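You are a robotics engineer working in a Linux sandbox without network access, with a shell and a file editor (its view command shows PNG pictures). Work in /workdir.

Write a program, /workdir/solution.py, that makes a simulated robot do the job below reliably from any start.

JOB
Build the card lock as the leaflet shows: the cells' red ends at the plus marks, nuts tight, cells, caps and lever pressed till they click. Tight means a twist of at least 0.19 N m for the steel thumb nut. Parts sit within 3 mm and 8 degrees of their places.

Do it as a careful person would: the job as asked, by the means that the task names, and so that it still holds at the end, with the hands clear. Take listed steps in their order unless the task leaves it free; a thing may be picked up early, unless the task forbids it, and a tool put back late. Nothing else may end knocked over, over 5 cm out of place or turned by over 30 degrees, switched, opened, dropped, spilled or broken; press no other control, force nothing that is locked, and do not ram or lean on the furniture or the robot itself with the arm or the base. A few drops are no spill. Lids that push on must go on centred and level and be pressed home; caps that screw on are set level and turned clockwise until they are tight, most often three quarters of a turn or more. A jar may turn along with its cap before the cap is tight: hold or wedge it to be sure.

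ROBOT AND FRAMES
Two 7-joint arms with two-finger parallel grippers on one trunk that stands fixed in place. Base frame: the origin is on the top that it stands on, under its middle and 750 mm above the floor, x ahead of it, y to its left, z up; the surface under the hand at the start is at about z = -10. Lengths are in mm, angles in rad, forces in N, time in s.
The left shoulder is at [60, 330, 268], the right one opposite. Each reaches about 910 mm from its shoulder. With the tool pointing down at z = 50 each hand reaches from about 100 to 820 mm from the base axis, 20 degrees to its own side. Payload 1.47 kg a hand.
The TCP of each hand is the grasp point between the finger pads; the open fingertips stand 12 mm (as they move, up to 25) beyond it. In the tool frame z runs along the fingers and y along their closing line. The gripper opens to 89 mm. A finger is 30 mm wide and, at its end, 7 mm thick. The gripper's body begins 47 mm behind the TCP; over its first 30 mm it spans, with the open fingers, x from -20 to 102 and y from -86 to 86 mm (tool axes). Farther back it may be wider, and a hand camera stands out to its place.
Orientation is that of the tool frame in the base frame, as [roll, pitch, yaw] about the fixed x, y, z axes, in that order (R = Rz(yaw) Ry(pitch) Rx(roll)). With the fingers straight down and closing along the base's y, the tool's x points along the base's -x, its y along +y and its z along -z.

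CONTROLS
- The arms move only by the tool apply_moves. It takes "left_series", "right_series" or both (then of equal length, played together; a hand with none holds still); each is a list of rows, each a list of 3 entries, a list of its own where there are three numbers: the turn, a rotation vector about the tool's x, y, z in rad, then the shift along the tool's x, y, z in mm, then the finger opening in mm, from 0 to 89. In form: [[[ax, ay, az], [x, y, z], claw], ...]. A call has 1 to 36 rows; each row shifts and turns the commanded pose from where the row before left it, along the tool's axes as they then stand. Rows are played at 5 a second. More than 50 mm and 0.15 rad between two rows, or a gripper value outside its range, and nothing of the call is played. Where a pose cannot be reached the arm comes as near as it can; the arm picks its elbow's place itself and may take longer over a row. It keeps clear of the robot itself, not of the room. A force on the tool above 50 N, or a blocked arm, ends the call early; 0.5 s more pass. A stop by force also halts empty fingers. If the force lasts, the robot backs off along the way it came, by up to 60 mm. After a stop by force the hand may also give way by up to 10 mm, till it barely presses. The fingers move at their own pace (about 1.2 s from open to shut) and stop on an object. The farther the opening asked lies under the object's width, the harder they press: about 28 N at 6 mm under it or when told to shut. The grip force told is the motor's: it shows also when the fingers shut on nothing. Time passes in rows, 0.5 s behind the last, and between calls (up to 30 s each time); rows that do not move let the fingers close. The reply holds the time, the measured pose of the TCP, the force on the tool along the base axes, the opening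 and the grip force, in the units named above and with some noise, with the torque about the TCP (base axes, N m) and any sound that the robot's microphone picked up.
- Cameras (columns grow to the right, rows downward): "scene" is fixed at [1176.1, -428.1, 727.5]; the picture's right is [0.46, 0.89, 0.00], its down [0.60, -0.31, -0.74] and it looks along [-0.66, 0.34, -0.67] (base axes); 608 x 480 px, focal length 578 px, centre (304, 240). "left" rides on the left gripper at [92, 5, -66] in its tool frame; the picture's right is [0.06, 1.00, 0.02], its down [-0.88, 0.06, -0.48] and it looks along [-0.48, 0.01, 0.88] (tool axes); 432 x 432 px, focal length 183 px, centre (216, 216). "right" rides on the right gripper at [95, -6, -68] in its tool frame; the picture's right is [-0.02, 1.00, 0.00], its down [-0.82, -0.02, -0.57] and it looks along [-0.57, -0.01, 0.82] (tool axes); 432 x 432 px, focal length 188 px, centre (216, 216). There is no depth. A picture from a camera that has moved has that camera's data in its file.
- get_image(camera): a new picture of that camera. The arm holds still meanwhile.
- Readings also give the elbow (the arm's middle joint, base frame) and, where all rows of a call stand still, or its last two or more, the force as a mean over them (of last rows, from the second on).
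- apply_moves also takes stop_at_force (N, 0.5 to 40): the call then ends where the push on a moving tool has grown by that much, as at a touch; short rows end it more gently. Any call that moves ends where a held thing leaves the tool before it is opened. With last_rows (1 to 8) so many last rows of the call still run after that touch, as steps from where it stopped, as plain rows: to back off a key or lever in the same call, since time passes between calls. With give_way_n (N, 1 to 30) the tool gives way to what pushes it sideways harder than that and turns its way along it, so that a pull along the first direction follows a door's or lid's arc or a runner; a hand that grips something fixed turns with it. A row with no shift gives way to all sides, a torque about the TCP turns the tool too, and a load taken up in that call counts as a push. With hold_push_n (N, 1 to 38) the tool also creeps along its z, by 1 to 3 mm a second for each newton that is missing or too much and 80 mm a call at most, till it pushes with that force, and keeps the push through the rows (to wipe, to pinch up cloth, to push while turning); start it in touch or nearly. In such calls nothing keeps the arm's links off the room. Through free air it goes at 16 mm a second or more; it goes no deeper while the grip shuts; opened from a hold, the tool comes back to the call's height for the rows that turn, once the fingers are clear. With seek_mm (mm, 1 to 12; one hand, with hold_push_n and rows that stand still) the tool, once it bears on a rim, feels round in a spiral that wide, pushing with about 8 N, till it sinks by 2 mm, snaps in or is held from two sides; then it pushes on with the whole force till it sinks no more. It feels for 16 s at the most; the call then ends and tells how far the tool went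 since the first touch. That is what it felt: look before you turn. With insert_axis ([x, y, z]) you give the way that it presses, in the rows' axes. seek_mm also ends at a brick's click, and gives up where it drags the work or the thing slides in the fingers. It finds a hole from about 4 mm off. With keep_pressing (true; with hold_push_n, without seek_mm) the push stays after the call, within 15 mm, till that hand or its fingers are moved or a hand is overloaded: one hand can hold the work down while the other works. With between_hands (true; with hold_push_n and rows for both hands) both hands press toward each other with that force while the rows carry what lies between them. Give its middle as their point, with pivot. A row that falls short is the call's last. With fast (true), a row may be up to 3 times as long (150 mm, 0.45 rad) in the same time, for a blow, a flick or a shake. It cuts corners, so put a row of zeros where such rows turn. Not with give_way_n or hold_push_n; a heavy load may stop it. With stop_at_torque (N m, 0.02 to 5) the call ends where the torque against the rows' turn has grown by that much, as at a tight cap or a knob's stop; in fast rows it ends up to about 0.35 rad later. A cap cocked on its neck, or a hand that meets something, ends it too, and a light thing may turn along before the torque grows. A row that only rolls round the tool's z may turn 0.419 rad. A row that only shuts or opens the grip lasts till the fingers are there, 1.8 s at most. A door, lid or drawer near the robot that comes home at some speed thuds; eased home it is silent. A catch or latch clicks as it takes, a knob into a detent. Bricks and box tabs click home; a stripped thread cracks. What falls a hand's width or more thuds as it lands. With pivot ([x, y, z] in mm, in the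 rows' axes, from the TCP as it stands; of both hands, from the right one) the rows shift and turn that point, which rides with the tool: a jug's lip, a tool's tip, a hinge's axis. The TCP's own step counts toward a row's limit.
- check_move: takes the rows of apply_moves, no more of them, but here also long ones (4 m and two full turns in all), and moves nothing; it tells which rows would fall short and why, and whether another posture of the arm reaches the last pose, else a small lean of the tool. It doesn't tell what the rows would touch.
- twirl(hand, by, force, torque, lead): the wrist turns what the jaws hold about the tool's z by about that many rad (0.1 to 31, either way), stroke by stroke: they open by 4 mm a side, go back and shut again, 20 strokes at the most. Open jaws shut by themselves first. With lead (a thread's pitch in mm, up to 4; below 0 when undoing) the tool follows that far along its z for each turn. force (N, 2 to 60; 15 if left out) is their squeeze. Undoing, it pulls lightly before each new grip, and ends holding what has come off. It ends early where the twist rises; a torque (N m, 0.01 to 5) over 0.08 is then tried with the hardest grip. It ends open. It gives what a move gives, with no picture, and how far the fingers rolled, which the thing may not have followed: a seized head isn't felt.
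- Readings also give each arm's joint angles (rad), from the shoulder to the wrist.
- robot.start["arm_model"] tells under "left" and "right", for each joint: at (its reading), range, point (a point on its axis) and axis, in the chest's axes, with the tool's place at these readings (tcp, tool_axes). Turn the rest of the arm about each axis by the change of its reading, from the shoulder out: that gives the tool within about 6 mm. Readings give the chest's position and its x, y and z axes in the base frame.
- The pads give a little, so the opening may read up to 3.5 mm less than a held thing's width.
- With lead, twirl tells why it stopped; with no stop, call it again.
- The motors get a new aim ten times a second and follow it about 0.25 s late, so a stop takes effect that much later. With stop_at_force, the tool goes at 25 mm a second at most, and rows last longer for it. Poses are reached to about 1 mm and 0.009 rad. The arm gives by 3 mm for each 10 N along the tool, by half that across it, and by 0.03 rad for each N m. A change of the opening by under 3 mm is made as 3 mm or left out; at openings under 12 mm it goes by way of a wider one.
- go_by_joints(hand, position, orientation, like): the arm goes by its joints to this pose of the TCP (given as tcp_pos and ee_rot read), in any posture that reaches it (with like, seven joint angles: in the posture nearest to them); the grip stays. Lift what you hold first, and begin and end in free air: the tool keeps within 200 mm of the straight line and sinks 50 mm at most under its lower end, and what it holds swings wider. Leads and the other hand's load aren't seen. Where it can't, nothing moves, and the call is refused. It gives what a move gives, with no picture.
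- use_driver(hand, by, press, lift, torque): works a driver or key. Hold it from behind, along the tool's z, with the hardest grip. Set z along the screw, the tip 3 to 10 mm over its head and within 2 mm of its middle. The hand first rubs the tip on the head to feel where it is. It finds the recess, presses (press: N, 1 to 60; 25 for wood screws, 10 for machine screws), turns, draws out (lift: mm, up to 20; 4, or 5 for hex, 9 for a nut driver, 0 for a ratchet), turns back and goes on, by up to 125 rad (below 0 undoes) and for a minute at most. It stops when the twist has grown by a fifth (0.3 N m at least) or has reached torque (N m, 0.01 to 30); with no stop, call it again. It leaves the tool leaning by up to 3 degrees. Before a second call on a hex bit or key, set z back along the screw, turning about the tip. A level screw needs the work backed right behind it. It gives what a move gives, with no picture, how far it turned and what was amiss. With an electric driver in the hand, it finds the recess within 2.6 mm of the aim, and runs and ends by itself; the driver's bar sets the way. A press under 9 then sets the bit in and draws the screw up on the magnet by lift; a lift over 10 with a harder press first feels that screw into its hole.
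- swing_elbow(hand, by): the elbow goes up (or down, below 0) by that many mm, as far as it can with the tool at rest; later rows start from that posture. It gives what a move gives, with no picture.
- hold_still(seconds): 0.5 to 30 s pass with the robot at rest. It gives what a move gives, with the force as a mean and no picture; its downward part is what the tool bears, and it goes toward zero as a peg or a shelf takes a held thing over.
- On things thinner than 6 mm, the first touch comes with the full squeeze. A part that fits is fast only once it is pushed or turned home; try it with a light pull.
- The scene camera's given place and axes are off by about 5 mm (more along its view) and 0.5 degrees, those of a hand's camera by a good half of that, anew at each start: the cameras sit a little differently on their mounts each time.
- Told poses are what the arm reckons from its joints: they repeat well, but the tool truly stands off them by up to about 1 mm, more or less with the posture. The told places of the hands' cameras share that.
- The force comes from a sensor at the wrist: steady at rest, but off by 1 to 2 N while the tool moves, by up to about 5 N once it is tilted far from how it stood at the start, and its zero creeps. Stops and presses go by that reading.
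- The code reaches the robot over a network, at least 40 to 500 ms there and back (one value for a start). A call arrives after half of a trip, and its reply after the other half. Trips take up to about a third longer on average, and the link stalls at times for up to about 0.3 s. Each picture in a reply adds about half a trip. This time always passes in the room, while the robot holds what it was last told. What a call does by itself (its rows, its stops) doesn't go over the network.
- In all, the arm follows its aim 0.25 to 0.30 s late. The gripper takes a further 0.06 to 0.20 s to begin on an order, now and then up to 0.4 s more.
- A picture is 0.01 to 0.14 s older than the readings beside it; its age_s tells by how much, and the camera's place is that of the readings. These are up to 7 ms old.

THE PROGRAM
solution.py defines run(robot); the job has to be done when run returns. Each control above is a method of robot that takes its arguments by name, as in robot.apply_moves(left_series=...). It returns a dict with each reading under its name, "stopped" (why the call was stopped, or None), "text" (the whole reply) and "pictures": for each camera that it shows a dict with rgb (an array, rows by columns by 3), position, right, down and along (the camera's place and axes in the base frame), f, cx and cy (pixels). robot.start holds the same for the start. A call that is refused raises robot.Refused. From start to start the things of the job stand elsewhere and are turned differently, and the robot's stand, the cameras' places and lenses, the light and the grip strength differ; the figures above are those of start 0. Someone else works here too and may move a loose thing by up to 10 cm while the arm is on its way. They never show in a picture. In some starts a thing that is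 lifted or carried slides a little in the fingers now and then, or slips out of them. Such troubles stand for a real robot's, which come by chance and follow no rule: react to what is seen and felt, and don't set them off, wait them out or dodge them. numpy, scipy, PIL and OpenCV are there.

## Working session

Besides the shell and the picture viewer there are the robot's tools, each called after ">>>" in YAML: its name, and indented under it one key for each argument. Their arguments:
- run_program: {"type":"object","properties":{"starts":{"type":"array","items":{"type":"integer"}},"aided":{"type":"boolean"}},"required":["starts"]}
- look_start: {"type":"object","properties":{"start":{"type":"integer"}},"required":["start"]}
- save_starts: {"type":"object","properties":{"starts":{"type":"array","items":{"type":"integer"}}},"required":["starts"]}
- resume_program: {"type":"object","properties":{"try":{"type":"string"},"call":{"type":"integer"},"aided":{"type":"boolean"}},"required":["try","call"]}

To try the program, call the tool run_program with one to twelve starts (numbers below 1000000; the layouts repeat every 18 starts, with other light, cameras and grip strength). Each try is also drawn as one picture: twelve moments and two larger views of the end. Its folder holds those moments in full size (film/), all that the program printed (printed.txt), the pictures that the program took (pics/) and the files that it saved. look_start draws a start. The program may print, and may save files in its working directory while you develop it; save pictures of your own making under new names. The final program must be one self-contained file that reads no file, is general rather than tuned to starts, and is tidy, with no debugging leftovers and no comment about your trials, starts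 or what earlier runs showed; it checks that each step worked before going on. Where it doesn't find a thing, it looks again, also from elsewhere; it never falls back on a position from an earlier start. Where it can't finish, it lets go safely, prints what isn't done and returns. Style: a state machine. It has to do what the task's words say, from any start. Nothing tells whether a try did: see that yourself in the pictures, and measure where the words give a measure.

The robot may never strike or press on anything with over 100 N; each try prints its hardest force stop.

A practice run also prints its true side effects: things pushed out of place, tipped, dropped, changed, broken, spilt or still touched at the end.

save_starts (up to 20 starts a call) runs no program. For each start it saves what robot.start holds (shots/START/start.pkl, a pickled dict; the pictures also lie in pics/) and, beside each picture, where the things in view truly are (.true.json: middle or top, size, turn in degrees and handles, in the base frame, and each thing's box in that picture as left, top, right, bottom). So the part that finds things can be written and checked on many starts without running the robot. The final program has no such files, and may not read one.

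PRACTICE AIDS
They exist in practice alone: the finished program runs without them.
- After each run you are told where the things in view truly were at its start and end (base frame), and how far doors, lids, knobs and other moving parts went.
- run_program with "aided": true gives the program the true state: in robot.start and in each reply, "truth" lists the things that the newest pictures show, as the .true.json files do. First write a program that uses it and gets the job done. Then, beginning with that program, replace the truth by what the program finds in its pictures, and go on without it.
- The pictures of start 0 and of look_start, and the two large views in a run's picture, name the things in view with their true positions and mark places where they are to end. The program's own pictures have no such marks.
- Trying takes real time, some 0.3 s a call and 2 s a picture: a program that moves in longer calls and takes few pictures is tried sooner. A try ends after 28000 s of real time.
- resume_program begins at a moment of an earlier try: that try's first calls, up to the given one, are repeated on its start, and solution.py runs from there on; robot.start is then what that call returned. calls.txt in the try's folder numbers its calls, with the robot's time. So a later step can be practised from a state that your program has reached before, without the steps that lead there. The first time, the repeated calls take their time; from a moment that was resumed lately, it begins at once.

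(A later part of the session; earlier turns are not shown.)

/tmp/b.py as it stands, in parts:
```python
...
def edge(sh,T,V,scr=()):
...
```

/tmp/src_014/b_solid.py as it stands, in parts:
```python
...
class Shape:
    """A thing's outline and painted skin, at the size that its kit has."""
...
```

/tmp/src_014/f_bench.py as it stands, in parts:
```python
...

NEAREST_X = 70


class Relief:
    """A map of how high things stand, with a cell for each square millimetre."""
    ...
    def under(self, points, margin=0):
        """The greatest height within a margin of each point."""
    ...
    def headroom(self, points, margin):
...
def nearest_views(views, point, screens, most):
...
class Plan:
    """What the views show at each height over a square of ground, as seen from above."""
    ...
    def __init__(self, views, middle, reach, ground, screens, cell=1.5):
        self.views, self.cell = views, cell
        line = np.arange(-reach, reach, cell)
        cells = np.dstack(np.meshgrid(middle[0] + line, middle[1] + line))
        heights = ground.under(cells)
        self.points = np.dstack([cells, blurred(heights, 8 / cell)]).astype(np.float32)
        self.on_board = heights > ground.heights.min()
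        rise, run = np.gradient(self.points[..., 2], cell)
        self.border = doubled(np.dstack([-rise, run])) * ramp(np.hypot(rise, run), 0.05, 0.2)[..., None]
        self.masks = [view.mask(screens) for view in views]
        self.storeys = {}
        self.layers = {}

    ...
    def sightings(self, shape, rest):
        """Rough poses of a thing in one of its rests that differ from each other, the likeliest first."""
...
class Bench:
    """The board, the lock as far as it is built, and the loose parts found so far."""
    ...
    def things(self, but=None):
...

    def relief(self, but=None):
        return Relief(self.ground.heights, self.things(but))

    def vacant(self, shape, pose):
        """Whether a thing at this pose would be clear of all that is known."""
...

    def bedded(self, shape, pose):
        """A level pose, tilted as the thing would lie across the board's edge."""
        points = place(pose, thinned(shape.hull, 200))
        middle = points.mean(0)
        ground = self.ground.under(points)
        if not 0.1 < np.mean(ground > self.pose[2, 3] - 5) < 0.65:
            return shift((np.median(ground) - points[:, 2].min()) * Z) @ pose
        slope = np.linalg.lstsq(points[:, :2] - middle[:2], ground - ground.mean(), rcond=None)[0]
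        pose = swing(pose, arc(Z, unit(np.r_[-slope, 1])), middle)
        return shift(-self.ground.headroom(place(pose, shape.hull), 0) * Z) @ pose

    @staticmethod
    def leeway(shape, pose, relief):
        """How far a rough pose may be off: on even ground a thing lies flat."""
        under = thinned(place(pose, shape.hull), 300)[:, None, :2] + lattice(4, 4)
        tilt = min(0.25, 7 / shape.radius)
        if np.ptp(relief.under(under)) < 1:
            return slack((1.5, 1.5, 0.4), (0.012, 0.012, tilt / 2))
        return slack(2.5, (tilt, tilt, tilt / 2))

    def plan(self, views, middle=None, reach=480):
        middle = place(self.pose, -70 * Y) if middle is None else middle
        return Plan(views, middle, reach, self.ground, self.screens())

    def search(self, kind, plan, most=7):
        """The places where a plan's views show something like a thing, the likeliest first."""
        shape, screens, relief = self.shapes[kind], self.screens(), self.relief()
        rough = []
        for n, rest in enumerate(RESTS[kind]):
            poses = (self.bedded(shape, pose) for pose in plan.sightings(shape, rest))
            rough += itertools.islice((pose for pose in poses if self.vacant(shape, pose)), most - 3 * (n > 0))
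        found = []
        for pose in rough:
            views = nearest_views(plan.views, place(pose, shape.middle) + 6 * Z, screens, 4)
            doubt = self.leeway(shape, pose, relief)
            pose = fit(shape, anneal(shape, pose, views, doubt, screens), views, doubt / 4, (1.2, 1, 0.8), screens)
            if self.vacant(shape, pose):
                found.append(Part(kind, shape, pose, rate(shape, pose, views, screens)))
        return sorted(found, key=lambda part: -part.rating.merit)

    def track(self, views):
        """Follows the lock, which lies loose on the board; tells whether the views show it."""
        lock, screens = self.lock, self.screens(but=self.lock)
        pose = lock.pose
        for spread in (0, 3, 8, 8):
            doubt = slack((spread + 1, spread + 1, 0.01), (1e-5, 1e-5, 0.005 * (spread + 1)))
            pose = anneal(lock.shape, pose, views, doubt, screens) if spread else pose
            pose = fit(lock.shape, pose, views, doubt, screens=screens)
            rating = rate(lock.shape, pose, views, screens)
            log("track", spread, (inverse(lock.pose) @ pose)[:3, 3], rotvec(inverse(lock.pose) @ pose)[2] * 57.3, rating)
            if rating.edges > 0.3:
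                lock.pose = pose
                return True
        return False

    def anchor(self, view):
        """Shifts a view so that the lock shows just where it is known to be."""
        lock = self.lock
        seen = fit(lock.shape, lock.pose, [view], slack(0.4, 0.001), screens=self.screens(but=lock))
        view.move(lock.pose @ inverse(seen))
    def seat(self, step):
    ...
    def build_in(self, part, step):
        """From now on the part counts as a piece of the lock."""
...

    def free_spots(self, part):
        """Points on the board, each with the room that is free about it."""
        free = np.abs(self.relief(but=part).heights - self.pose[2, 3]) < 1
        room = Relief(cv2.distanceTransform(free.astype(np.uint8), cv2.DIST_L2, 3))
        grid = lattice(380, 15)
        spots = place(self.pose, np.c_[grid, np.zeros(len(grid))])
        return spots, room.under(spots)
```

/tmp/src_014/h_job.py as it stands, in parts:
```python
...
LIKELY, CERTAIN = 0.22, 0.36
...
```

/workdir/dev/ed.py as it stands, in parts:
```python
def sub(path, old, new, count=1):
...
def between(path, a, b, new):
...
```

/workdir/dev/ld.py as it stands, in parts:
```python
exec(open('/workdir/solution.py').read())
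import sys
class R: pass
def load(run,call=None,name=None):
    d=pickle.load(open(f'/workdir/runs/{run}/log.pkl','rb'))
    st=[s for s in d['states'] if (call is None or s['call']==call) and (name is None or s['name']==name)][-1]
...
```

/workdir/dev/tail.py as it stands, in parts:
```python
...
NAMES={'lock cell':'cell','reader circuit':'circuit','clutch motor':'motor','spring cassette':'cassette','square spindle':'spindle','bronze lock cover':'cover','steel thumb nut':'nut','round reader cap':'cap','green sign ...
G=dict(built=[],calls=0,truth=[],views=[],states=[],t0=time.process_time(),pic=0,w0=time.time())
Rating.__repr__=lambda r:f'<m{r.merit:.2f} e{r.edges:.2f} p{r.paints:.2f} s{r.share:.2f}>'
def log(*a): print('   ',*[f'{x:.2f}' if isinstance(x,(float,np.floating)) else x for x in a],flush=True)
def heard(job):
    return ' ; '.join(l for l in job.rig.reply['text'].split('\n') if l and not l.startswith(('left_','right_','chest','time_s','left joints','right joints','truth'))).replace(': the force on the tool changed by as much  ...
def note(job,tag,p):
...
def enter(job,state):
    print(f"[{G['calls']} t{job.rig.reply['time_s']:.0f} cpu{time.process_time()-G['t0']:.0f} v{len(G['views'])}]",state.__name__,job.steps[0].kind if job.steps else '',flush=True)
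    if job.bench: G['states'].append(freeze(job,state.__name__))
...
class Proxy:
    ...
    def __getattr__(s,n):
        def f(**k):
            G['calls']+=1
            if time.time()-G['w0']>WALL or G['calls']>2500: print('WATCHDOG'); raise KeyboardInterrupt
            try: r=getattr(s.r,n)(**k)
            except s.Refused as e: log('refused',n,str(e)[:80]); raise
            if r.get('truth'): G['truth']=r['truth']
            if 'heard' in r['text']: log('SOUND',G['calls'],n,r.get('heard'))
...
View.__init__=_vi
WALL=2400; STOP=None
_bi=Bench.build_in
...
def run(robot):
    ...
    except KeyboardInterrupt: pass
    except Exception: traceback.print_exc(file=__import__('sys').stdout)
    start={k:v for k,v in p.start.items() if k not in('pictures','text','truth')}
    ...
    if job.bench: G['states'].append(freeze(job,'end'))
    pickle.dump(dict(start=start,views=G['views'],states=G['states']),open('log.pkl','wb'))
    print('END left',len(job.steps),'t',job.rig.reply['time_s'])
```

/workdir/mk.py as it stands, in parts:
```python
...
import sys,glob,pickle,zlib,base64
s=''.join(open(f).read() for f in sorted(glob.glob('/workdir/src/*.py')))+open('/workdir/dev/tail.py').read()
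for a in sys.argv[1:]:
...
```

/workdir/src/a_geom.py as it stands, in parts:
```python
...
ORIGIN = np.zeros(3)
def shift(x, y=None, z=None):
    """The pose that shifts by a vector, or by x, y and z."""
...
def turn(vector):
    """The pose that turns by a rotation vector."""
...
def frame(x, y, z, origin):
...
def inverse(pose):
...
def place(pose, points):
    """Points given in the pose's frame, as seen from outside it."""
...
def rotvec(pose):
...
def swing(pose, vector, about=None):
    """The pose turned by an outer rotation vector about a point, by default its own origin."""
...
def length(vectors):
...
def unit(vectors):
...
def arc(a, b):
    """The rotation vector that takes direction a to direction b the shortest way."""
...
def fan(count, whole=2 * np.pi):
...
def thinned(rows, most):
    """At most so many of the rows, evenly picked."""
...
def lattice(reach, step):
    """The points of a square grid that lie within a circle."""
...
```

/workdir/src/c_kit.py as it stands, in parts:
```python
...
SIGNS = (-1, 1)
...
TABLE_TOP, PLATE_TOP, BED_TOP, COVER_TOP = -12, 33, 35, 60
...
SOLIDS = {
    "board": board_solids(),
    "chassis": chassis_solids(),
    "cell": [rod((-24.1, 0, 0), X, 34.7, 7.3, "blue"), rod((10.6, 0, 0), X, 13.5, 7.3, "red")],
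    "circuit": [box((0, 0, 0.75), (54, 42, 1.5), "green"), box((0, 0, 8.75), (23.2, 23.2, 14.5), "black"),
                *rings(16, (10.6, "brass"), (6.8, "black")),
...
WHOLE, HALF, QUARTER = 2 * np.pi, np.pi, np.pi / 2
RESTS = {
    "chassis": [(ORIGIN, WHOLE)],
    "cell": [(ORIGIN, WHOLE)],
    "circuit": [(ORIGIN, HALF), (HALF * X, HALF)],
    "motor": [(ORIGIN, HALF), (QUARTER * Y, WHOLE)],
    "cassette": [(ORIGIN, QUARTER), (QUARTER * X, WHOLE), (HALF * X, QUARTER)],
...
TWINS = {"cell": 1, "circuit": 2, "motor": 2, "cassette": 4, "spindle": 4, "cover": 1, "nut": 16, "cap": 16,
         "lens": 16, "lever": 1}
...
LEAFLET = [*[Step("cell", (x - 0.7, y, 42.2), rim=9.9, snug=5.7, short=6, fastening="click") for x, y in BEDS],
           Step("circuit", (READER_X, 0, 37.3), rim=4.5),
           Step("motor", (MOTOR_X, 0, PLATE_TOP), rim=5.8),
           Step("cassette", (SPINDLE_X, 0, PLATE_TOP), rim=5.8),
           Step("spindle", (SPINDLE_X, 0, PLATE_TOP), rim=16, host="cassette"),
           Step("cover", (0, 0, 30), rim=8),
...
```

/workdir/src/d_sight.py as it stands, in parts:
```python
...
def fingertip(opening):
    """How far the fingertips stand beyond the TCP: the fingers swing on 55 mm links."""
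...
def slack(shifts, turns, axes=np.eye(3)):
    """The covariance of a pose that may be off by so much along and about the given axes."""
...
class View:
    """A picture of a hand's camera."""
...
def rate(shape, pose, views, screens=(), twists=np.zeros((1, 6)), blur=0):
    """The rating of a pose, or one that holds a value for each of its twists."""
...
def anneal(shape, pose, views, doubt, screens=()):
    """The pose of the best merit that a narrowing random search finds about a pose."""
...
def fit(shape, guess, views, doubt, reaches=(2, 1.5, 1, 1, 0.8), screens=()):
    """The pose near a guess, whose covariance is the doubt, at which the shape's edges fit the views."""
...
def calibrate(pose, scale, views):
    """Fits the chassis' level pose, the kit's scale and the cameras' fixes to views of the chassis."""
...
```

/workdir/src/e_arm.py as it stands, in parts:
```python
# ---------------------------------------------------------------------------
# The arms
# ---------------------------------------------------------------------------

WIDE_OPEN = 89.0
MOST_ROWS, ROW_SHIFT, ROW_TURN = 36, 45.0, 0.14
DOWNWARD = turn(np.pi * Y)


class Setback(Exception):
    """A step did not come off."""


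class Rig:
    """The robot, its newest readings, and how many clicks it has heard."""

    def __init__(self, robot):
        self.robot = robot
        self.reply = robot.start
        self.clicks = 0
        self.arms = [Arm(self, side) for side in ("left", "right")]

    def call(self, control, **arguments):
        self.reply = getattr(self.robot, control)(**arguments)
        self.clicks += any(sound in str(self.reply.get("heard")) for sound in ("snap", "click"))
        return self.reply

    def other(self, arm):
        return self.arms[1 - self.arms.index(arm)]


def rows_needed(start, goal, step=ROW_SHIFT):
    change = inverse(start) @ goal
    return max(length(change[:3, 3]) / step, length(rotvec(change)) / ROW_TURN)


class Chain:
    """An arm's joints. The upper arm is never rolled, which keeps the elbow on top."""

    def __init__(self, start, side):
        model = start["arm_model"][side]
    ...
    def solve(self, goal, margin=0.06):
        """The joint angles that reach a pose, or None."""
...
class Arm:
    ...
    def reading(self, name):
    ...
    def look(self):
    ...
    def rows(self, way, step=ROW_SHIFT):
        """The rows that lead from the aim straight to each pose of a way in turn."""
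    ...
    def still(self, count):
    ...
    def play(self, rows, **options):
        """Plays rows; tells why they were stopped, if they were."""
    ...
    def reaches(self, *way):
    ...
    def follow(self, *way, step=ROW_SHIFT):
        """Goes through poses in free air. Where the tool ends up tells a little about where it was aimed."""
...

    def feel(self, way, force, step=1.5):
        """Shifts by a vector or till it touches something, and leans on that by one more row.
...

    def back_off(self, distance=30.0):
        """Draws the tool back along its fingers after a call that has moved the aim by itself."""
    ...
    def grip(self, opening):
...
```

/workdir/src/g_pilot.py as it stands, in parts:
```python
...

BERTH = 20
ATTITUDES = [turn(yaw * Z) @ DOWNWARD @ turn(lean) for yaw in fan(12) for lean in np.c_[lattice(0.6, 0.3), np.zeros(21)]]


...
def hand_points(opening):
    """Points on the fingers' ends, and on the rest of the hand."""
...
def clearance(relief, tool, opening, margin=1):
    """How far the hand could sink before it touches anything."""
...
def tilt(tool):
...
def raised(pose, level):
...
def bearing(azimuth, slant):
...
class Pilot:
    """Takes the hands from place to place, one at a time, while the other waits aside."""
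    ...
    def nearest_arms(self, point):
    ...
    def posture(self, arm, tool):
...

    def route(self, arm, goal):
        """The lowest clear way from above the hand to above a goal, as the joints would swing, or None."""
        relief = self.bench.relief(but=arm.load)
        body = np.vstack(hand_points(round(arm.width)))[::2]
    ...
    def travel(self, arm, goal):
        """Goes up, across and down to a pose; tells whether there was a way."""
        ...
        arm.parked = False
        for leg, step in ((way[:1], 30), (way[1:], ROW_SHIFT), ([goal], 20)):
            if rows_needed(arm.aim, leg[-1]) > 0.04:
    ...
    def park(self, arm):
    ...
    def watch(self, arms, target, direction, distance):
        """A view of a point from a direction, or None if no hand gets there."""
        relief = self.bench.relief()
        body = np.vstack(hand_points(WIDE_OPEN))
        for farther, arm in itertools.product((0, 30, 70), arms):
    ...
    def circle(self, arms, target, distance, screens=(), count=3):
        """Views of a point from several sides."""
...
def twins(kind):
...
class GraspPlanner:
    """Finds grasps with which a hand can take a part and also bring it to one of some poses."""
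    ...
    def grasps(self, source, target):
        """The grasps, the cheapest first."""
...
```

```bash
cd /workdir && python - <<'EOF'
exec(open('dev/ed.py').read())
between('src/e_arm.py','    def feel(self','    def back_off','''    def feel(self, way, force, step=1.5, lean=False):
        """Shifts by a vector, or till the tool touches something, on which it may lean by one more row.

        Tells how much of the way is left.
        """
        goal = shift(way) @ self.aim
        stopped = self.play(self.rows([goal], step), stop_at_force=force, **({"last_rows": 1} if lean else {}))
        left = (goal - self.pose)[:3, 3] @ unit(way)
        self.aim = shift((lean * step - left) * unit(way)) @ goal if stopped else goal
        return left

''')
sub('src/f_bench.py','''        self.views, self.cell = views, cell
''','''        self.views, self.ground, self.cell = views, ground, cell
''')
sub('src/f_bench.py','''    def relief(self, but=None):
        return Relief(self.ground.heights, self.things(but))
''','''    def relief(self, but=None, floor=-np.inf):
        """The relief of all things, filled up to a floor that lies so much above the board."""
        return Relief(np.maximum(self.ground.heights, self.pose[2, 3] + floor), self.things(but))
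''')
between('src/f_bench.py','    def bedded(','    @staticmethod','''    def bedded(self, shape, pose, ground):
        """A level pose, laid on the ground and tilted as the thing would lie across the board's edge."""
        points = place(pose, thinned(shape.hull, 200))
        middle, heights = points.mean(0), ground.under(points)
        if ground is self.ground:
            if not 0.1 < np.mean(heights > self.pose[2, 3] - 5) < 0.65:
                return shift((np.median(heights) - points[:, 2].min()) * Z) @ pose
            slope = np.linalg.lstsq(points[:, :2] - middle[:2], heights - heights.mean(), rcond=None)[0]
            pose = swing(pose, arc(Z, unit(np.r_[-slope, 1])), middle)
        return shift(-ground.headroom(place(pose, shape.hull), 0) * Z) @ pose

''')
between('src/f_bench.py','    def plan(','    def search','''    def plan(self, views, middle=None, reach=480, on_lock=False):
        """A plan of the ground about the lock, or one in which the lock counts as ground."""
        middle = place(self.pose, -70 * Y) if middle is None else middle
        if on_lock:
            return Plan(views, middle, reach, Relief(self.ground.heights, [self.lock]), self.screens(but=self.lock))
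        return Plan(views, middle, reach, self.ground, self.screens())

''')
sub('src/f_bench.py','self.bedded(shape, pose) for','self.bedded(shape, pose, plan.ground) for')
between('src/f_bench.py','    def track(','    def anchor','''    def track(self, views, guess=None):
        """Follows the lock, which lies loose on the board; tells whether the views show it."""
        lock, screens = self.lock, self.screens(but=self.lock)
        pose = lock.pose if guess is None else guess
        tries = []
        for spread in (0, 3, 8, 8):
            doubt = slack((spread + 1, spread + 1, 0.01), (1e-5, 1e-5, 0.005 * (spread + 1)))
            pose = anneal(lock.shape, pose, views, doubt, screens) if spread else pose
            pose = fit(lock.shape, pose, views, doubt, screens=screens)
            tries.append((rate(lock.shape, pose, views, screens).edges - 0.04 * bool(spread), pose))
            log("track", spread, (inverse(lock.pose) @ pose)[:2, 3], rotvec(inverse(lock.pose) @ pose)[2] * 57.3, tries[-1][0])
            if tries[-1][0] > CERTAIN:
                break
        edges, pose = max(tries, key=lambda each: each[0])
        if edges > LIKELY:
            lock.pose = pose
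        return edges > LIKELY

    def refind(self, views):
        """Looks for the lock farther off; tells whether the views show it."""
        lock = self.lock
        plan = Plan(views, lock.middle, 320, self.ground, self.screens(but=lock))
        guesses = (pose for pose in plan.sightings(lock.shape, RESTS["chassis"][0]) if pose[:3, 0] @ lock.pose[:3, 0] > 0)
        return any(self.track(views, shift((lock.pose - guess)[2, 3] * Z) @ guess) for guess in itertools.islice(guesses, 2))

''')
sub('src/f_bench.py','NEAREST_X = 70\n','NEAREST_X = 70\nFAINT, LIKELY, CERTAIN = 0.13, 0.23, 0.35\n')
between('src/f_bench.py','    def free_spots',None,'''    def free_spots(self, part):
        """Points on the board, each with the room that is free about it."""
        free = np.abs(self.relief(but=part).heights - self.pose[2, 3]) < 1
        room = Relief(cv2.distanceTransform(free.astype(np.uint8), cv2.DIST_L2, 3))
        grid = lattice(380, 15)
        spots = place(self.pose, np.c_[grid, np.zeros(len(grid))])
        return spots, room.under(spots)


''')
sub('src/g_pilot.py','relief = self.bench.relief(but=arm.load)','relief = self.bench.relief(but=arm.load, floor=UNSEEN_HEIGHT)')
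sub('src/g_pilot.py','relief = self.bench.relief()\n','relief = self.bench.relief(floor=UNSEEN_HEIGHT - 10)\n')
sub('src/g_pilot.py','BERTH = 20\n','BERTH = 20\nUNSEEN_HEIGHT = 25\n')
sub('src/g_pilot.py','([goal], 20)','([goal], 12)')
open('src/h_job.py','w').write('''# ---------------------------------------------------------------------------
# The job
# ---------------------------------------------------------------------------

USUAL_SCALE = 0.96
SEARCH_ORDER = (("cover", "circuit", "cassette", "cap", "cell", "motor", "lens"), ("lever", "nut", "spindle"))
MOST_SETBACKS, MOST_STATES, MOST_HOPS, MOST_STROKES = 4, 45, 22, 40
STROKE, TIGHT = 1.4, 0.27
PUSHES = (14, 22, 30, 38)


def settled(part):
    """The part's pose; a cell's is rolled so that its z points up."""
    if part.kind != "cell":
        return part.pose
    axis = part.pose[:3, 0]
    side = unit(np.cross(Z, axis))
    return frame(axis, side, np.cross(axis, side), part.pose[:3, 3])


def leaning(pose):
    return np.arccos(np.clip(pose[2, 2], -1, 1))


class Hunch:
    """Where a seat may lie, off from where it was seen: shifts along x and y, and turns about z."""

    def __init__(self, span):
        dice = np.random.default_rng(0)
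        self.spots = dice.normal(size=(1500, 3)) * (1.5, 1.5, 0.008)
        self.spots[0] = 0
        self.metric = np.array([1, 1, span])
        self.weights = 1 / (1 + (length(self.spots[:, :2]) / 0.8) ** 2)
        self.fits = np.array([self.near(spot) for spot in self.spots])

    def near(self, spot):
        return np.exp(-(length((self.spots - spot) * self.metric) / 0.7) ** 4)

    def best_after_miss(self, spot):
        self.weights *= 1 - 0.85 * self.near(spot)
        return self.spots[np.argmax(self.fits @ self.weights)]


class Job:
    """A state machine: each state is a method that returns the next one."""

    def __init__(self, robot):
        self.rig = Rig(robot)
        self.steps = list(LEAFLET)
        self.views = [View(robot.start["pictures"][arm.side], arm.camera, arm.width) for arm in self.rig.arms]
        self.bench = self.pilot = self.part = self.grasp = None
        self.suspects = []
        self.direct = self.tight = False
        self.setbacks = self.states = 0

    def run(self, state=None):
        state = state or self.find_chassis
        while state and self.states < MOST_STATES and self.setbacks <= MOST_SETBACKS:
            self.states += 1
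            enter(self, state)
            try:
                state = state()
            except (Setback, self.rig.robot.Refused) as setback:
                print(f"Setback: {setback}.")
                self.setbacks += 1
                state = self.recover
        if self.steps:
            self.give_up()

    @property
    def step(self):
        return self.steps[0]

    @property
    def arm(self):
        return self.grasp.arm

    @property
    def fast(self):
        return {None: True, "click": self.rig.clicks > 0, "thread": self.tight}[self.step.fastening]

    def set_up(self, pose, scale):
        columns = [arm.chain.shoulder[:2] for arm in self.rig.arms] + [(0, 0)]
        self.bench = Bench(pose, scale, columns)
        self.pilot = Pilot(self.rig, self.bench)

    def overview(self, height, spread=1.0):
        """Views of the whole board and the table about it."""
        stations = place(self.bench.pose, [(spread * x, spread * y - 90, 0) for n, x in enumerate((-270, -90, 90, 270))
                                           for y in (-140, 0, 140)[::SIGNS[n % 2]]])
        views = []
        for arm in sorted(self.rig.arms, key=lambda arm: arm.parked):
            for station in stations:
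                if length(station - arm.chain.shoulder) <= length(station - self.rig.other(arm).chain.shoulder):
                    inward = unit(self.bench.pose[:3, 3] - station)
                    tries = (self.pilot.watch([arm], station, unit(Z + slant * inward), height) for slant in (0, 0.3, 0.6))
                    views += itertools.islice(filter(None, tries), 1)
        return views

    def find_chassis(self):
        shape = Shape(SOLIDS["chassis"], USUAL_SCALE)
        pose = next(Plan(self.views, (450, 0), 450, Relief(2.0), []).sightings(shape, RESTS["chassis"][0]))
        self.set_up(pose, USUAL_SCALE)
        self.pilot.park(self.rig.arms[1])
        middle = place(pose, PLATE_TOP * Z)
        for arm in self.rig.arms:
            heading = np.arctan2(*(middle - arm.chain.shoulder)[1::-1])
            for yaw, slant, lean in ((-0.5, 0.35, 0), (-1.8, 0, 0.4), (-3.1, 0.6, -0.3), (-4.5, 0.3, 0), (-5.7, 0, 0.4)):
                eye = middle + 200 * bearing(heading + yaw + np.pi, slant)
                tool = shift(eye) @ turn((heading + yaw) * Z) @ DOWNWARD @ turn(lean * Y) @ shift(-arm.camera.mount[:3, 3])
                if self.pilot.travel(arm, tool):
                    self.views.append(arm.look())
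        for doubt in (slack((5, 5, 6), (1e-4, 1e-4, 0.03)), slack(2, (1e-4, 1e-4, 0.01))):
            pose = anneal(shape, pose, self.views[::2], doubt)
        self.views += self.overview(210)
        self.set_up(*calibrate(pose, USUAL_SCALE, self.views))
        log("chassis", self.bench.pose[:3, 3], self.bench.scale, rate(self.bench.shapes["chassis"], self.bench.pose, self.views[2:8]))
        return self.take_stock

    def survey(self):
        self.views = self.overview(170, (1.0, 0.85, 1.25)[self.setbacks % 3])
        self.bench.parts.clear()
        if not (self.bench.track(nearest_views(self.views, self.bench.lock.middle, (), 5)) or self.bench.refind(self.views)):
            raise Setback("the lock is not seen")
        return self.take_stock

    def take_stock(self):
        bench = self.bench
        self.suspects = []
        for kinds in SEARCH_ORDER:
            plan = bench.plan(self.views)
            for kind in kinds:
                wanted = sum(step.kind == kind for step in self.steps)
                for part in bench.search(kind, plan) if wanted else ():
                    if wanted and part.rating.merit > LIKELY and bench.vacant(part.shape, part.pose):
                        bench.parts.append(part)
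                        note(self, "found", part)
                        wanted -= 1
                    else:
                        self.suspects.append(part)
        if self.setbacks:
            self.suspects += bench.search(self.step.kind, bench.plan(self.views, bench.lock.middle, 190, on_lock=True))
        return self.locate

    def locate(self):
        bench, kind = self.bench, self.step.kind
        self.suspects = [part for part in self.suspects if part.rating.merit > FAINT and bench.vacant(part.shape, part.pose)]
        guesses = [part for part in bench.parts + self.suspects if part.kind == kind]
        if not guesses:
            raise Setback(f"no {kind} is seen")
        guess = max(guesses, key=lambda part: (part is self.part, part.rating.merit))
        views = self.pilot.circle(self.pilot.nearest_arms(guess.middle), guess.middle, 120 + 0.7 * guess.shape.radius,
                                  bench.screens(but=guess))
        bench.parts = [part for part in bench.parts if part is not guess]
        self.suspects = [part for part in self.suspects if part.kind != kind or length(part.middle - guess.middle) > 60]
        for reach, on_lock in ((20, False), (130, False), (80, True)):
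            found = bench.search(kind, bench.plan(views, guess.middle, guess.shape.radius + reach, on_lock), 4)
            for part in found[:2]: note(self, f"close {reach}", part)
            if found and found[0].rating.merit > CERTAIN:
                self.part = found[0]
                bench.parts = [part for part in bench.parts if length(part.middle - self.part.middle) > 8] + [self.part]
                return self.choose_grasp if length(self.part.middle - guess.middle) < 30 else self.locate
            self.suspects += [part for part in found[:1] if length(part.middle - guess.middle) > 40 and part.rating.merit > LIKELY]
        if any(part.kind == kind and part.rating.merit > LIKELY - 0.04 * self.setbacks for part in self.suspects):
            return self.locate
        raise Setback(f"the {kind} is not where it was seen")

    def seats(self):
        return [self.bench.seat(self.step) @ twin for twin in twins(self.step.kind)]

    def stopovers(self, planner, seats):
        """Sets of poses on a free spot that bring the part nearer to being built in, the best first."""
        part = self.part
        spots, room = self.bench.free_spots(part)
        stretch = np.max([np.abs(length((spots - arm.chain.shoulder)[:, :2]) - 460) for arm in self.rig.arms], axis=0)
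        spot = spots[np.argmax(np.minimum(room, part.shape.radius + 40) - 0.15 * stretch)]

        def lying(tips):
            poses = (shift(spot) @ turn(yaw * Z) @ turn(tip) @ shift(-part.shape.middle) for tip in tips for yaw in fan(12))
            poses = (shift((spot[2] - place(pose, part.shape.hull)[:, 2].min()) * Z) @ pose for pose in poses)
            return [pose for pose in poses if planner.relief.headroom(place(pose, part.shape.hull), 3) > -1]

        if part.kind == "lever":
            poses = lying((QUARTER * Y, -QUARTER * Y))
            costs = [min((grasp.cost for grasp in planner.grasps(planner.source(pose), seats)), default=np.inf) for pose in poses]
            log(spot, np.array(costs))
            for more in (0.5, 1.2, 9):
                yield [pose for pose, cost in zip(poses, costs) if cost < min(costs) + more]
            yield lying([HALF * Y])
        else:
            yield lying([ORIGIN])
            for tip in (0.4, 0.8, 1.15, QUARTER, 2.15):
                if tip < leaning(part.pose) - 0.3:
                    yield lying([tip * sign * axis for sign in SIGNS for axis in (X, Y)])
        yield lying([rotvec(part.pose)])

    def choose_grasp(self):
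        part = self.part
        planner = GraspPlanner(self.pilot, part)
        source, seats = planner.source(settled(part)), planner.target(self.seats(), self.step.short)
        stopovers = (planner.target(poses, 2) for poses in self.stopovers(planner, seats) if poses)
        for target in itertools.chain([seats], stopovers):
            for grasp in planner.grasps(source, target)[:6]:
                tool = grasp.start @ grasp.tool
                log("grasp", target is seats, grasp.arm.side, f"{grasp.cost:.2f} tilt {tilt(tool):.2f}/{tilt(grasp.goal @ grasp.tool):.2f}", place(grasp.tool, fingertip(grasp.width) * Z), grasp.opening - grasp.width, grasp.release - grasp.width)
                if self.pilot.travel(grasp.arm, tool @ shift(-40 * Z)) and grasp.arm.reaches(tool):
                    self.grasp, self.direct, part.pose = grasp, target is seats, grasp.start
                    return self.pick
        raise Setback(f"there is no grasp on the {part.kind}")

    def pick(self):
        arm, part, grasp = self.arm, self.part, self.grasp
        screens = self.bench.screens(but=part)
        view = arm.look()
        part.pose = fit(part.shape, part.pose, [view], slack((0.5, 0.5, 0.2), 0.003), screens=screens)
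        log("pregrasp", (part.pose - grasp.start)[:3, 3], rate(part.shape, part.pose, [view], screens))
        if rate(part.shape, part.pose, [view], screens).edges < LIKELY:
            return self.locate
        arm.grip(grasp.opening)
        left = arm.feel((part.pose @ grasp.tool - arm.aim)[:3, 3], 5, step=3)
        if left > 3:
            raise Setback(f"the fingers met something on their way to the {part.kind}")
        arm.grip(0)
        log("left", left, "width", arm.width - grasp.width, arm.reading("grip_force"), arm.reading("ft_force"))
        if not -4.5 < arm.width - grasp.width < 3:
            raise Setback(f"the fingers missed the {part.kind}")
        arm.load, arm.hold = part, inverse(arm.pose) @ part.pose
        self.rig.clicks, self.tight = 0, False
        arm.follow(shift(20 * Z) @ arm.aim, step=10)
        self.check_hold()
        return self.carry if self.direct else self.set_down

    def holds(self):
        """Whether the part is still between the fingers. If not, it is to be sought below the hand."""
        arm = self.arm
        if arm.load:
            arm.load.pose = arm.pose @ arm.hold
            if arm.width < self.grasp.width - 5:
                fall = self.bench.relief(but=arm.load).headroom(place(arm.load.pose, arm.load.shape.hull), 0)
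                arm.load.pose = shift(-fall * Z) @ arm.load.pose
                arm.load = None
        return bool(arm.load)

    def check_hold(self):
        """Looks how the part sits in the hand, where it may have slid, and gives the view."""
        arm, part = self.arm, self.part
        if not self.holds():
            raise Setback(f"the {part.kind} has left the hand")
        view = arm.look()
        kept = fit(part.shape, view.tool @ arm.hold, [view], slack(0.5, 0.03, view.tool))
        slide = slack((3, 0.3, 3), (0.02, 0.12, 0.02), view.tool)
        slid = fit(part.shape, anneal(part.shape, kept, [view], slide), [view], slide / 4)
        merits = [rate(part.shape, pose, [view]).edges for pose in (kept, slid)]
        part.pose = slid if merits[1] > merits[0] + 0.07 else kept
        held(self, view, kept, slid, merits)
        arm.hold = inverse(view.tool) @ part.pose
        return view

    def clear_height(self, goal, margin):
        """How far above a pose the load and the fingers are just clear of all within a margin."""
        arm, part = self.arm, self.part
        body = np.vstack([part.shape.hull, place(inverse(arm.hold), hand_points(round(arm.width))[0])])
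        return -self.bench.relief(but=part).headroom(place(goal, body), margin)

    def hover(self, goal):
        if not self.pilot.travel(self.arm, shift((self.clear_height(goal, BERTH) + 15) * Z) @ goal @ inverse(self.arm.hold)):
            raise Setback(f"there is no way for the {self.part.kind}")

    def let_go(self):
        arm = self.arm
        self.part.pose = arm.pose @ arm.hold
        arm.grip(self.grasp.release)
        arm.load = None
        arm.follow(shift(1.5 * Z) @ arm.aim, shift(1.5 * Z) @ arm.aim @ shift(-35 * Z), step=9)

    def set_down(self):
        arm, goal = self.arm, self.grasp.goal
        self.hover(goal)
        self.check_hold()
        arm.feel((goal @ inverse(arm.hold) - arm.aim)[:3, 3] - 2 * Z, 3, step=2)
        self.let_go()
        return self.locate

    def goal(self):
        """The one of the seats for which the grasp was chosen."""
        return max(self.seats(), key=lambda seat: seat[:3, 0] @ self.grasp.goal[:3, 0])

    def carry(self):
        goal = self.goal()
        self.hover(goal)
        if not self.bench.track([self.check_hold()]):
            raise Setback("the lock is not where it was")
        return self.insert if length((self.goal() - goal)[:3, 3]) < 5 else self.carry

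    def land(self, spot, level):
        """Lowers the load from a level above its seat, but off by a spot; tells how it then stands off the seat."""
        arm, goal = self.arm, self.goal()
        home = shift(*spot[:2], 0) @ swing(goal, spot[2] * Z) @ inverse(arm.hold)
        start = shift(level * Z) @ home
        lowest = max(-1.5, 0.5 - clearance(self.bench.relief(but=self.part), goal @ inverse(arm.hold), arm.width))
        arm.follow(raised(arm.aim, start[2, 3]), start, step=6)
        arm.feel((lowest - level) * Z, 3, lean=True)
        if not self.holds():
            raise Setback(f"the {self.part.kind} has left the hand")
        off = (self.part.pose - goal)[:3, 3]
        log("land", spot * (1, 1, 57.3), "->", off, rotvec(self.part.pose @ inverse(goal)) * 57.3, "low", lowest, arm.reading("ft_force"), heard(self))
        return np.r_[off[:2], rotvec(self.part.pose @ inverse(goal))[2]], off[2]

    def insert(self):
        arm, step = self.arm, self.step
        level = self.clear_height(self.goal(), 3) + 3
        arm.follow(shift((level + 2) * Z) @ self.goal() @ inverse(arm.hold), step=10)
        if not self.bench.track([self.check_hold()]):
            raise Setback("the lock is not where it was")
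        rim, depth = step.rim * self.bench.scale, step.rim - step.snug
        if depth < 3:
            rim = self.land(-6 * self.bench.lock.pose[:3, 0], level)[1]
        hunch, spot = Hunch(self.part.shape.high[0]), ORIGIN
        for _ in range(MOST_HOPS):
            spot, height = self.land(spot, level)
            if height < rim - 0.45 * depth:
                self.let_go()
                return self.fasten
            spot, level = hunch.best_after_miss(spot), height + 3
        raise Setback(f"the {step.kind} does not go into its seat")

    def fasten(self):
        return self.inspect if self.fast else {"click": self.press, "thread": self.tighten}[self.step.fastening]

    def stand_over(self, homes, height):
        """Brings the hand to above the first of some poses that it can, and gives that pose."""
        for home in sorted(homes, key=lambda home: rows_needed(self.arm.aim, home)):
            if self.pilot.travel(self.arm, shift(height * Z) @ home):
                return home
        raise Setback(f"the hand does not get over the {self.step.kind}")

    def press(self):
        arm, step = self.arm, self.step
        top = self.bench.seat(step) @ shift((self.part.shape.high[2] + fingertip(0)) * Z)
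        homes = [top @ turn(yaw * Z) @ DOWNWARD for yaw in fan(4)]
        home = self.stand_over(homes, step.rim + 12)
        arm.grip(0)
        arm.feel(-(step.rim + 15) * Z, 3, step=2)
        log("touch", (arm.pose - home)[:3, 3], arm.reading("ft_force"), heard(self))
        for push in PUSHES:
            if not self.fast:
                arm.play(arm.still(10), hold_push_n=push, **PRESS())
                log("push", push, (arm.pose - home)[:3, 3], rotvec(arm.pose @ inverse(home)) * 57.3, arm.reading("ft_force"), heard(self))
        arm.back_off()
        self.part.pose = self.goal() if self.fast else self.part.pose
        return self.inspect

    def tighten(self):
        arm, width = self.arm, self.grasp.width
        hub = self.bench.seat(self.step) @ shift((5.5 + fingertip(width)) * Z)
        homes = [hub @ turn(yaw * Z) @ DOWNWARD @ turn(-STROKE / 2 * Z) for yaw in fan(2)]
        home = self.stand_over([home for home in homes if self.pilot.may_roll(arm, home, STROKE)], 26)
        arm.grip(width + 8)
        if arm.feel(-26 * Z, 4, step=2.5) > 3:
            raise Setback("the fingers do not get round the nut")
        for _ in range(MOST_STROKES):
            stopped = self.rig.call("twirl", hand=arm.side, by=STROKE, torque=TIGHT, lead=1.0)["stopped"]
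            log("twirl", (arm.pose - home)[:3, 3], rotvec(inverse(home) @ arm.pose), arm.width - width, heard(self))
            arm.aim, arm.opening = arm.pose, width + 8
            if stopped:
                self.tight = "torque asked for" in stopped
                break
            arm.roll_to(home)
        arm.back_off()
        self.part.pose = self.goal() if self.fast else self.part.pose
        return self.inspect

    def inspect(self):
        bench, part, step = self.bench, self.part, self.step
        views = self.pilot.circle([self.arm], part.middle, 120 + 0.7 * part.shape.radius, count=2)
        if not bench.track(views):
            raise Setback("the lock is not where it was")
        for view in views:
            bench.anchor(view)
        screens, doubt = bench.screens(but=part), slack(1.5, 1.5 / part.shape.radius)
        part.pose = fit(part.shape, anneal(part.shape, part.pose, views, doubt, screens), views, doubt, screens=screens)
        part.pose, part.rating = settled(part), rate(part.shape, part.pose, views, screens)
        off = inverse(self.goal()) @ part.pose
        askew = leaning(off) if TWINS[step.kind] > 4 else length(rotvec(off))
        log("SEAT", part.kind, (inverse(bench.seat(step)) @ part.pose)[:3, 3], askew * 57.3, part.rating, self.fast)
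        note(self, "seat", part)
        if part.rating.edges < LIKELY:
            return self.locate
        if not self.fast and length(off[:2, 3]) < 3 and askew < 0.2:
            return self.fasten
        if step.fastening != "click" and (length(off[:3, 3]) > 2.7 or askew > 0.13) or not self.fast:
            return self.choose_grasp
        bench.build_in(part, step)
        self.steps.pop(0)
        self.setbacks = self.states = 0
        return self.locate if self.steps else self.finish

    def recover(self):
        """Puts back what the hand still holds, or frees the hand, so that the bench can be looked over anew."""
        if self.grasp and self.holds():
            self.grasp.goal = self.grasp.start
            self.set_down()
        else:
            for arm in (arm for arm in self.rig.arms if not arm.parked):
                arm.grip(max(arm.opening, arm.width + 6))
                arm.back_off()
        return self.survey

    def finish(self):
        for arm in self.rig.arms:
            self.pilot.park(arm)
        return None

    def give_up(self):
        print("Not done:", ", ".join(step.kind for step in self.steps))


def run(robot):
    Job(robot).run()
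''')
sub('src/e_arm.py','    def back_off','''    def roll_to(self, goal):
        """Rolls briskly about the fingers to a pose that lies close by."""
        roll = rotvec(inverse(self.aim) @ goal)[2]
        self.aim = self.aim @ turn(roll * Z)
        self.play([[[0, 0, roll / 4], [0, 0, 0], self.opening]] * 4 + self.rows([goal]))
        self.aim = goal

    def back_off''')
sub('src/g_pilot.py','    def route(','''    def may_roll(self, arm, tool, roll):
        """Whether the wrist can roll so far from a pose in one go."""
        ends = [self.posture(arm, tool @ turn(share * roll * Z)) for share in (-0.2, 1.2)]
        return all(angles is not None for angles in ends) and np.abs(ends[1] - ends[0]).max() < np.pi

    def route(''')
between('dev/tail.py','def log(','def heard','''LOG=[]
def out(*a): LOG.append(' '.join(str(x) for x in a))
_print=print
def print(*a,**k): out(*a); _print(f"[{G['calls']}]",str(' '.join(str(x) for x in a))[:150],flush=True)
def log(*a): out('   ',*[f'{x:.2f}' if isinstance(x,(float,np.floating)) else x for x in a])
def missed(arm,miss):
    G.setdefault('miss',[]).append(np.r_[miss[:3,3],rotvec(miss)])
    if length(miss[:3,3])>2 or length(rotvec(miss))>.025: log('MISS',G['calls'],miss[:3,3],rotvec(miss)*57.3)
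def drift(arm):
    q=arm.chain.solve(arm.pose,0); r=arm.reading('joint angles'); G.setdefault('drift',[]).append((G['calls'],r,q))
def held(job,view,kept,slid,m):
    a,p=job.arm,job.part; o=[]
    for T in (kept,slid):
        h=inverse(view.tool)@T; o+=[(place(h,p.shape.middle)-place(a.hold,p.shape.middle)).round(1),(rotvec(h@inverse(a.hold))*57.3).round(1)]
    T=[t for t in G['truth'] if NAMES.get(t['name'])==p.kind]
    if T: o+=['err',((p.middle-min((t['centre'] for t in T),key=lambda c:length(c-p.middle)))@view.tool[:3,:3]).round(1)]
    log('hold' if m[1]<=m[0]+.07 else 'SLID',f'v{view.n}',np.array(m),*o)
def PRESS(): return {}
''')
sub('dev/tail.py','''    print(f"[{G['calls']} t{job''','''    out(f"[{G['calls']} t{job''')
sub('dev/tail.py',''' if job.steps else '',flush=True)''',''' if job.steps else '')''')
sub('dev/tail.py','''            if r.get('truth')''','''            if n=='check_move' and 'fall short' in r['text']: log('SHORT',G['calls'],r['text'][:300])
            if r.get('truth')''')
sub('dev/tail.py',"G['calls']>2500","G['calls']>4000")
sub('dev/tail.py',"WALL=2400","WALL=5000")
sub('dev/tail.py',"traceback.print_exc(file=__import__('sys').stdout)","out(traceback.format_exc()); _print(traceback.format_exc()[-500:])")
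sub('dev/tail.py',"states=G['states']),","states=G['states'],miss=G.get('miss'),drift=G.get('drift')),")
s=open('dev/tail.py').read()+"    open('log.txt','w').write('\\n'.join(LOG)+'\\n')\n"; open('dev/tail.py','w').write(s)
s=open('dev/ld.py').read().replace('import sys\n','import sys\nprint=_print\nout=_print\n'); open('dev/ld.py','w').write(s)
open('/tmp/add.py','w').write("def PRESS(): return [{'give_way_n':4},{},{'give_way_n':2},{}][len(G['built'])%4]\n")
EOF
python mk.py "stop=len(job.steps)<11" add=/tmp/add.py
```

```text
(no output)
```

>>> run_program:
  starts: [6,7]
  aided: true

```text
start 6: the program ran to its end; ended at 479 s after 266 calls; force stops 0; side effects: the hand isn't clear of lk cover; picture: runs/015_start6/film.png
truly, at the start (base frame, mm): spring cassette middle [281.0, 323.0, 10.0], turned 74.0 degrees; square spindle middle [406.0, -284.0, 28.0], turned -121.0 degrees; clutch motor middle [468.0, -72.0, 13.0], turned 99.0 degrees; reader circuit middle [283.0, -334.0, 10.0], turned -33.0 degrees; bronze lock cover middle [255.0, 14.0, 17.0], turned -110.0 degrees; lock cell middle [469.0, 289.0, 9.0], turned 70.0 degrees; lock cell middle [457.0, 190.0, 9.0], turned -90.0 degrees; lock cell middle [428.0, 281.0, 9.0], turned 84.0 degrees; lock cell middle [395.0, 191.0, 9.0], turned -102.0 degrees; steel thumb nut middle [387.0, 328.0, 10.0], turned -16.0 degrees; steel thumb nut middle [330.0, 242.0, 10.0], turned -125.0 degrees; round reader cap middle [472.0, -184.0, 9.0], turned 102.0 degrees; green signal lens middle [147.0, -46.0, -2.0], turned -79.0 degrees; door lever middle [245.0, -258.0, 13.0], turned -33.0 degrees; lock chassis middle [382.0, -9.0, 40.0], turned -96.0 degrees; card lock board middle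 [339.0, -4.0, 10.0], turned -96.0 degrees
truly, at the end (base frame, mm): spring cassette middle [281.0, 323.0, 10.0], turned 74.0 degrees; square spindle middle [406.0, -284.0, 28.0], turned -121.0 degrees; clutch motor middle [468.0, -72.0, 13.0], turned 99.0 degrees; reader circuit middle [283.0, -334.0, 10.0], turned -33.0 degrees; bronze lock cover middle [255.0, 14.0, 17.0], turned -110.0 degrees; lock cell middle [374.0, 31.0, 44.0], turned -96.0 degrees; lock cell middle [406.0, 83.0, 44.0], turned -96.0 degrees; lock cell middle [400.0, 29.0, 44.0], turned -95.0 degrees; lock cell middle [380.0, 86.0, 44.0], turned -97.0 degrees; steel thumb nut middle [387.0, 328.0, 10.0], turned -16.0 degrees; steel thumb nut middle [330.0, 242.0, 10.0], turned -125.0 degrees; round reader cap middle [472.0, -184.0, 9.0], turned 102.0 degrees; green signal lens middle [147.0, -46.0, -2.0], turned -79.0 degrees; door lever middle [245.0, -258.0, 13.0], turned -33.0 degrees; card lock board middle [339.0, -4.0, 10.0], turned -96.0 degrees; lock chassis middle [382.0, -9.0, 40.0], turned -96.0 degrees
[266] END left 10 t 478.4

start 7: the program ran to its end; ended at 729 s after 487 calls; force stops 0; side effects: none; picture: runs/015_start7/film.png
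truly, at the start (base frame, mm): spring cassette middle [523.0, -185.0, 13.0], turned 166.0 degrees; square spindle middle [474.0, -326.0, 31.0], turned -95.0 degrees; clutch motor middle [341.0, -177.0, 16.0], turned -7.0 degrees; reader circuit middle [343.0, -306.0, 13.0], turned 135.0 degrees; bronze lock cover middle [193.0, -21.0, 15.0], turned 92.0 degrees; lock cell middle [469.0, 255.0, 12.0], turned 79.0 degrees; lock cell middle [479.0, 140.0, 12.0], turned -67.0 degrees; lock cell middle [434.0, 267.0, 12.0], turned 89.0 degrees; lock cell middle [432.0, 178.0, 12.0], turned 100.0 degrees; steel thumb nut middle [352.0, 183.0, 13.0], turned 138.0 degrees; steel thumb nut middle [392.0, 145.0, 13.0], turned 122.0 degrees; round reader cap middle [272.0, 245.0, 12.0], turned -92.0 degrees; green signal lens middle [327.0, 146.0, 12.0], turned 38.0 degrees; door lever middle [213.0, -242.0, 14.0], turned 165.0 degrees; lock chassis middle [423.0, -45.0, 43.0], turned -89.0 degrees; card lock board middle [379.0, -46.0, 13.0], turned -89.0 degrees
truly, at the end (base frame, mm): spring cassette middle [523.0, -185.0, 13.0], turned 166.0 degrees; square spindle middle [474.0, -326.0, 31.0], turned -95.0 degrees; clutch motor middle [341.0, -177.0, 16.0], turned -7.0 degrees; reader circuit middle [343.0, -306.0, 13.0], turned 135.0 degrees; bronze lock cover middle [192.0, -21.0, 15.0], turned 92.0 degrees; lock cell middle [435.0, -4.0, 47.0], turned -89.0 degrees; lock cell middle [434.0, 51.0, 47.0], turned -90.0 degrees; lock cell middle [409.0, -4.0, 47.0], turned -88.0 degrees; lock cell middle [408.0, 50.0, 47.0], turned -88.0 degrees; steel thumb nut middle [352.0, 183.0, 13.0], turned 138.0 degrees; steel thumb nut middle [392.0, 146.0, 13.0], turned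 122.0 degrees; round reader cap middle [272.0, 245.0, 12.0], turned -92.0 degrees; green signal lens middle [327.0, 147.0, 12.0], turned 38.0 degrees; door lever middle [213.0, -242.0, 14.0], turned 166.0 degrees; lock chassis middle [423.0, -43.0, 43.0], turned -89.0 degrees; card lock board middle [379.0, -45.0, 13.0], turned -89.0 degrees
[323] Setback: the cell does not go into its seat.
[395] Setback: the cell is not where it was seen.
[487] END left 10 t 729.1
```

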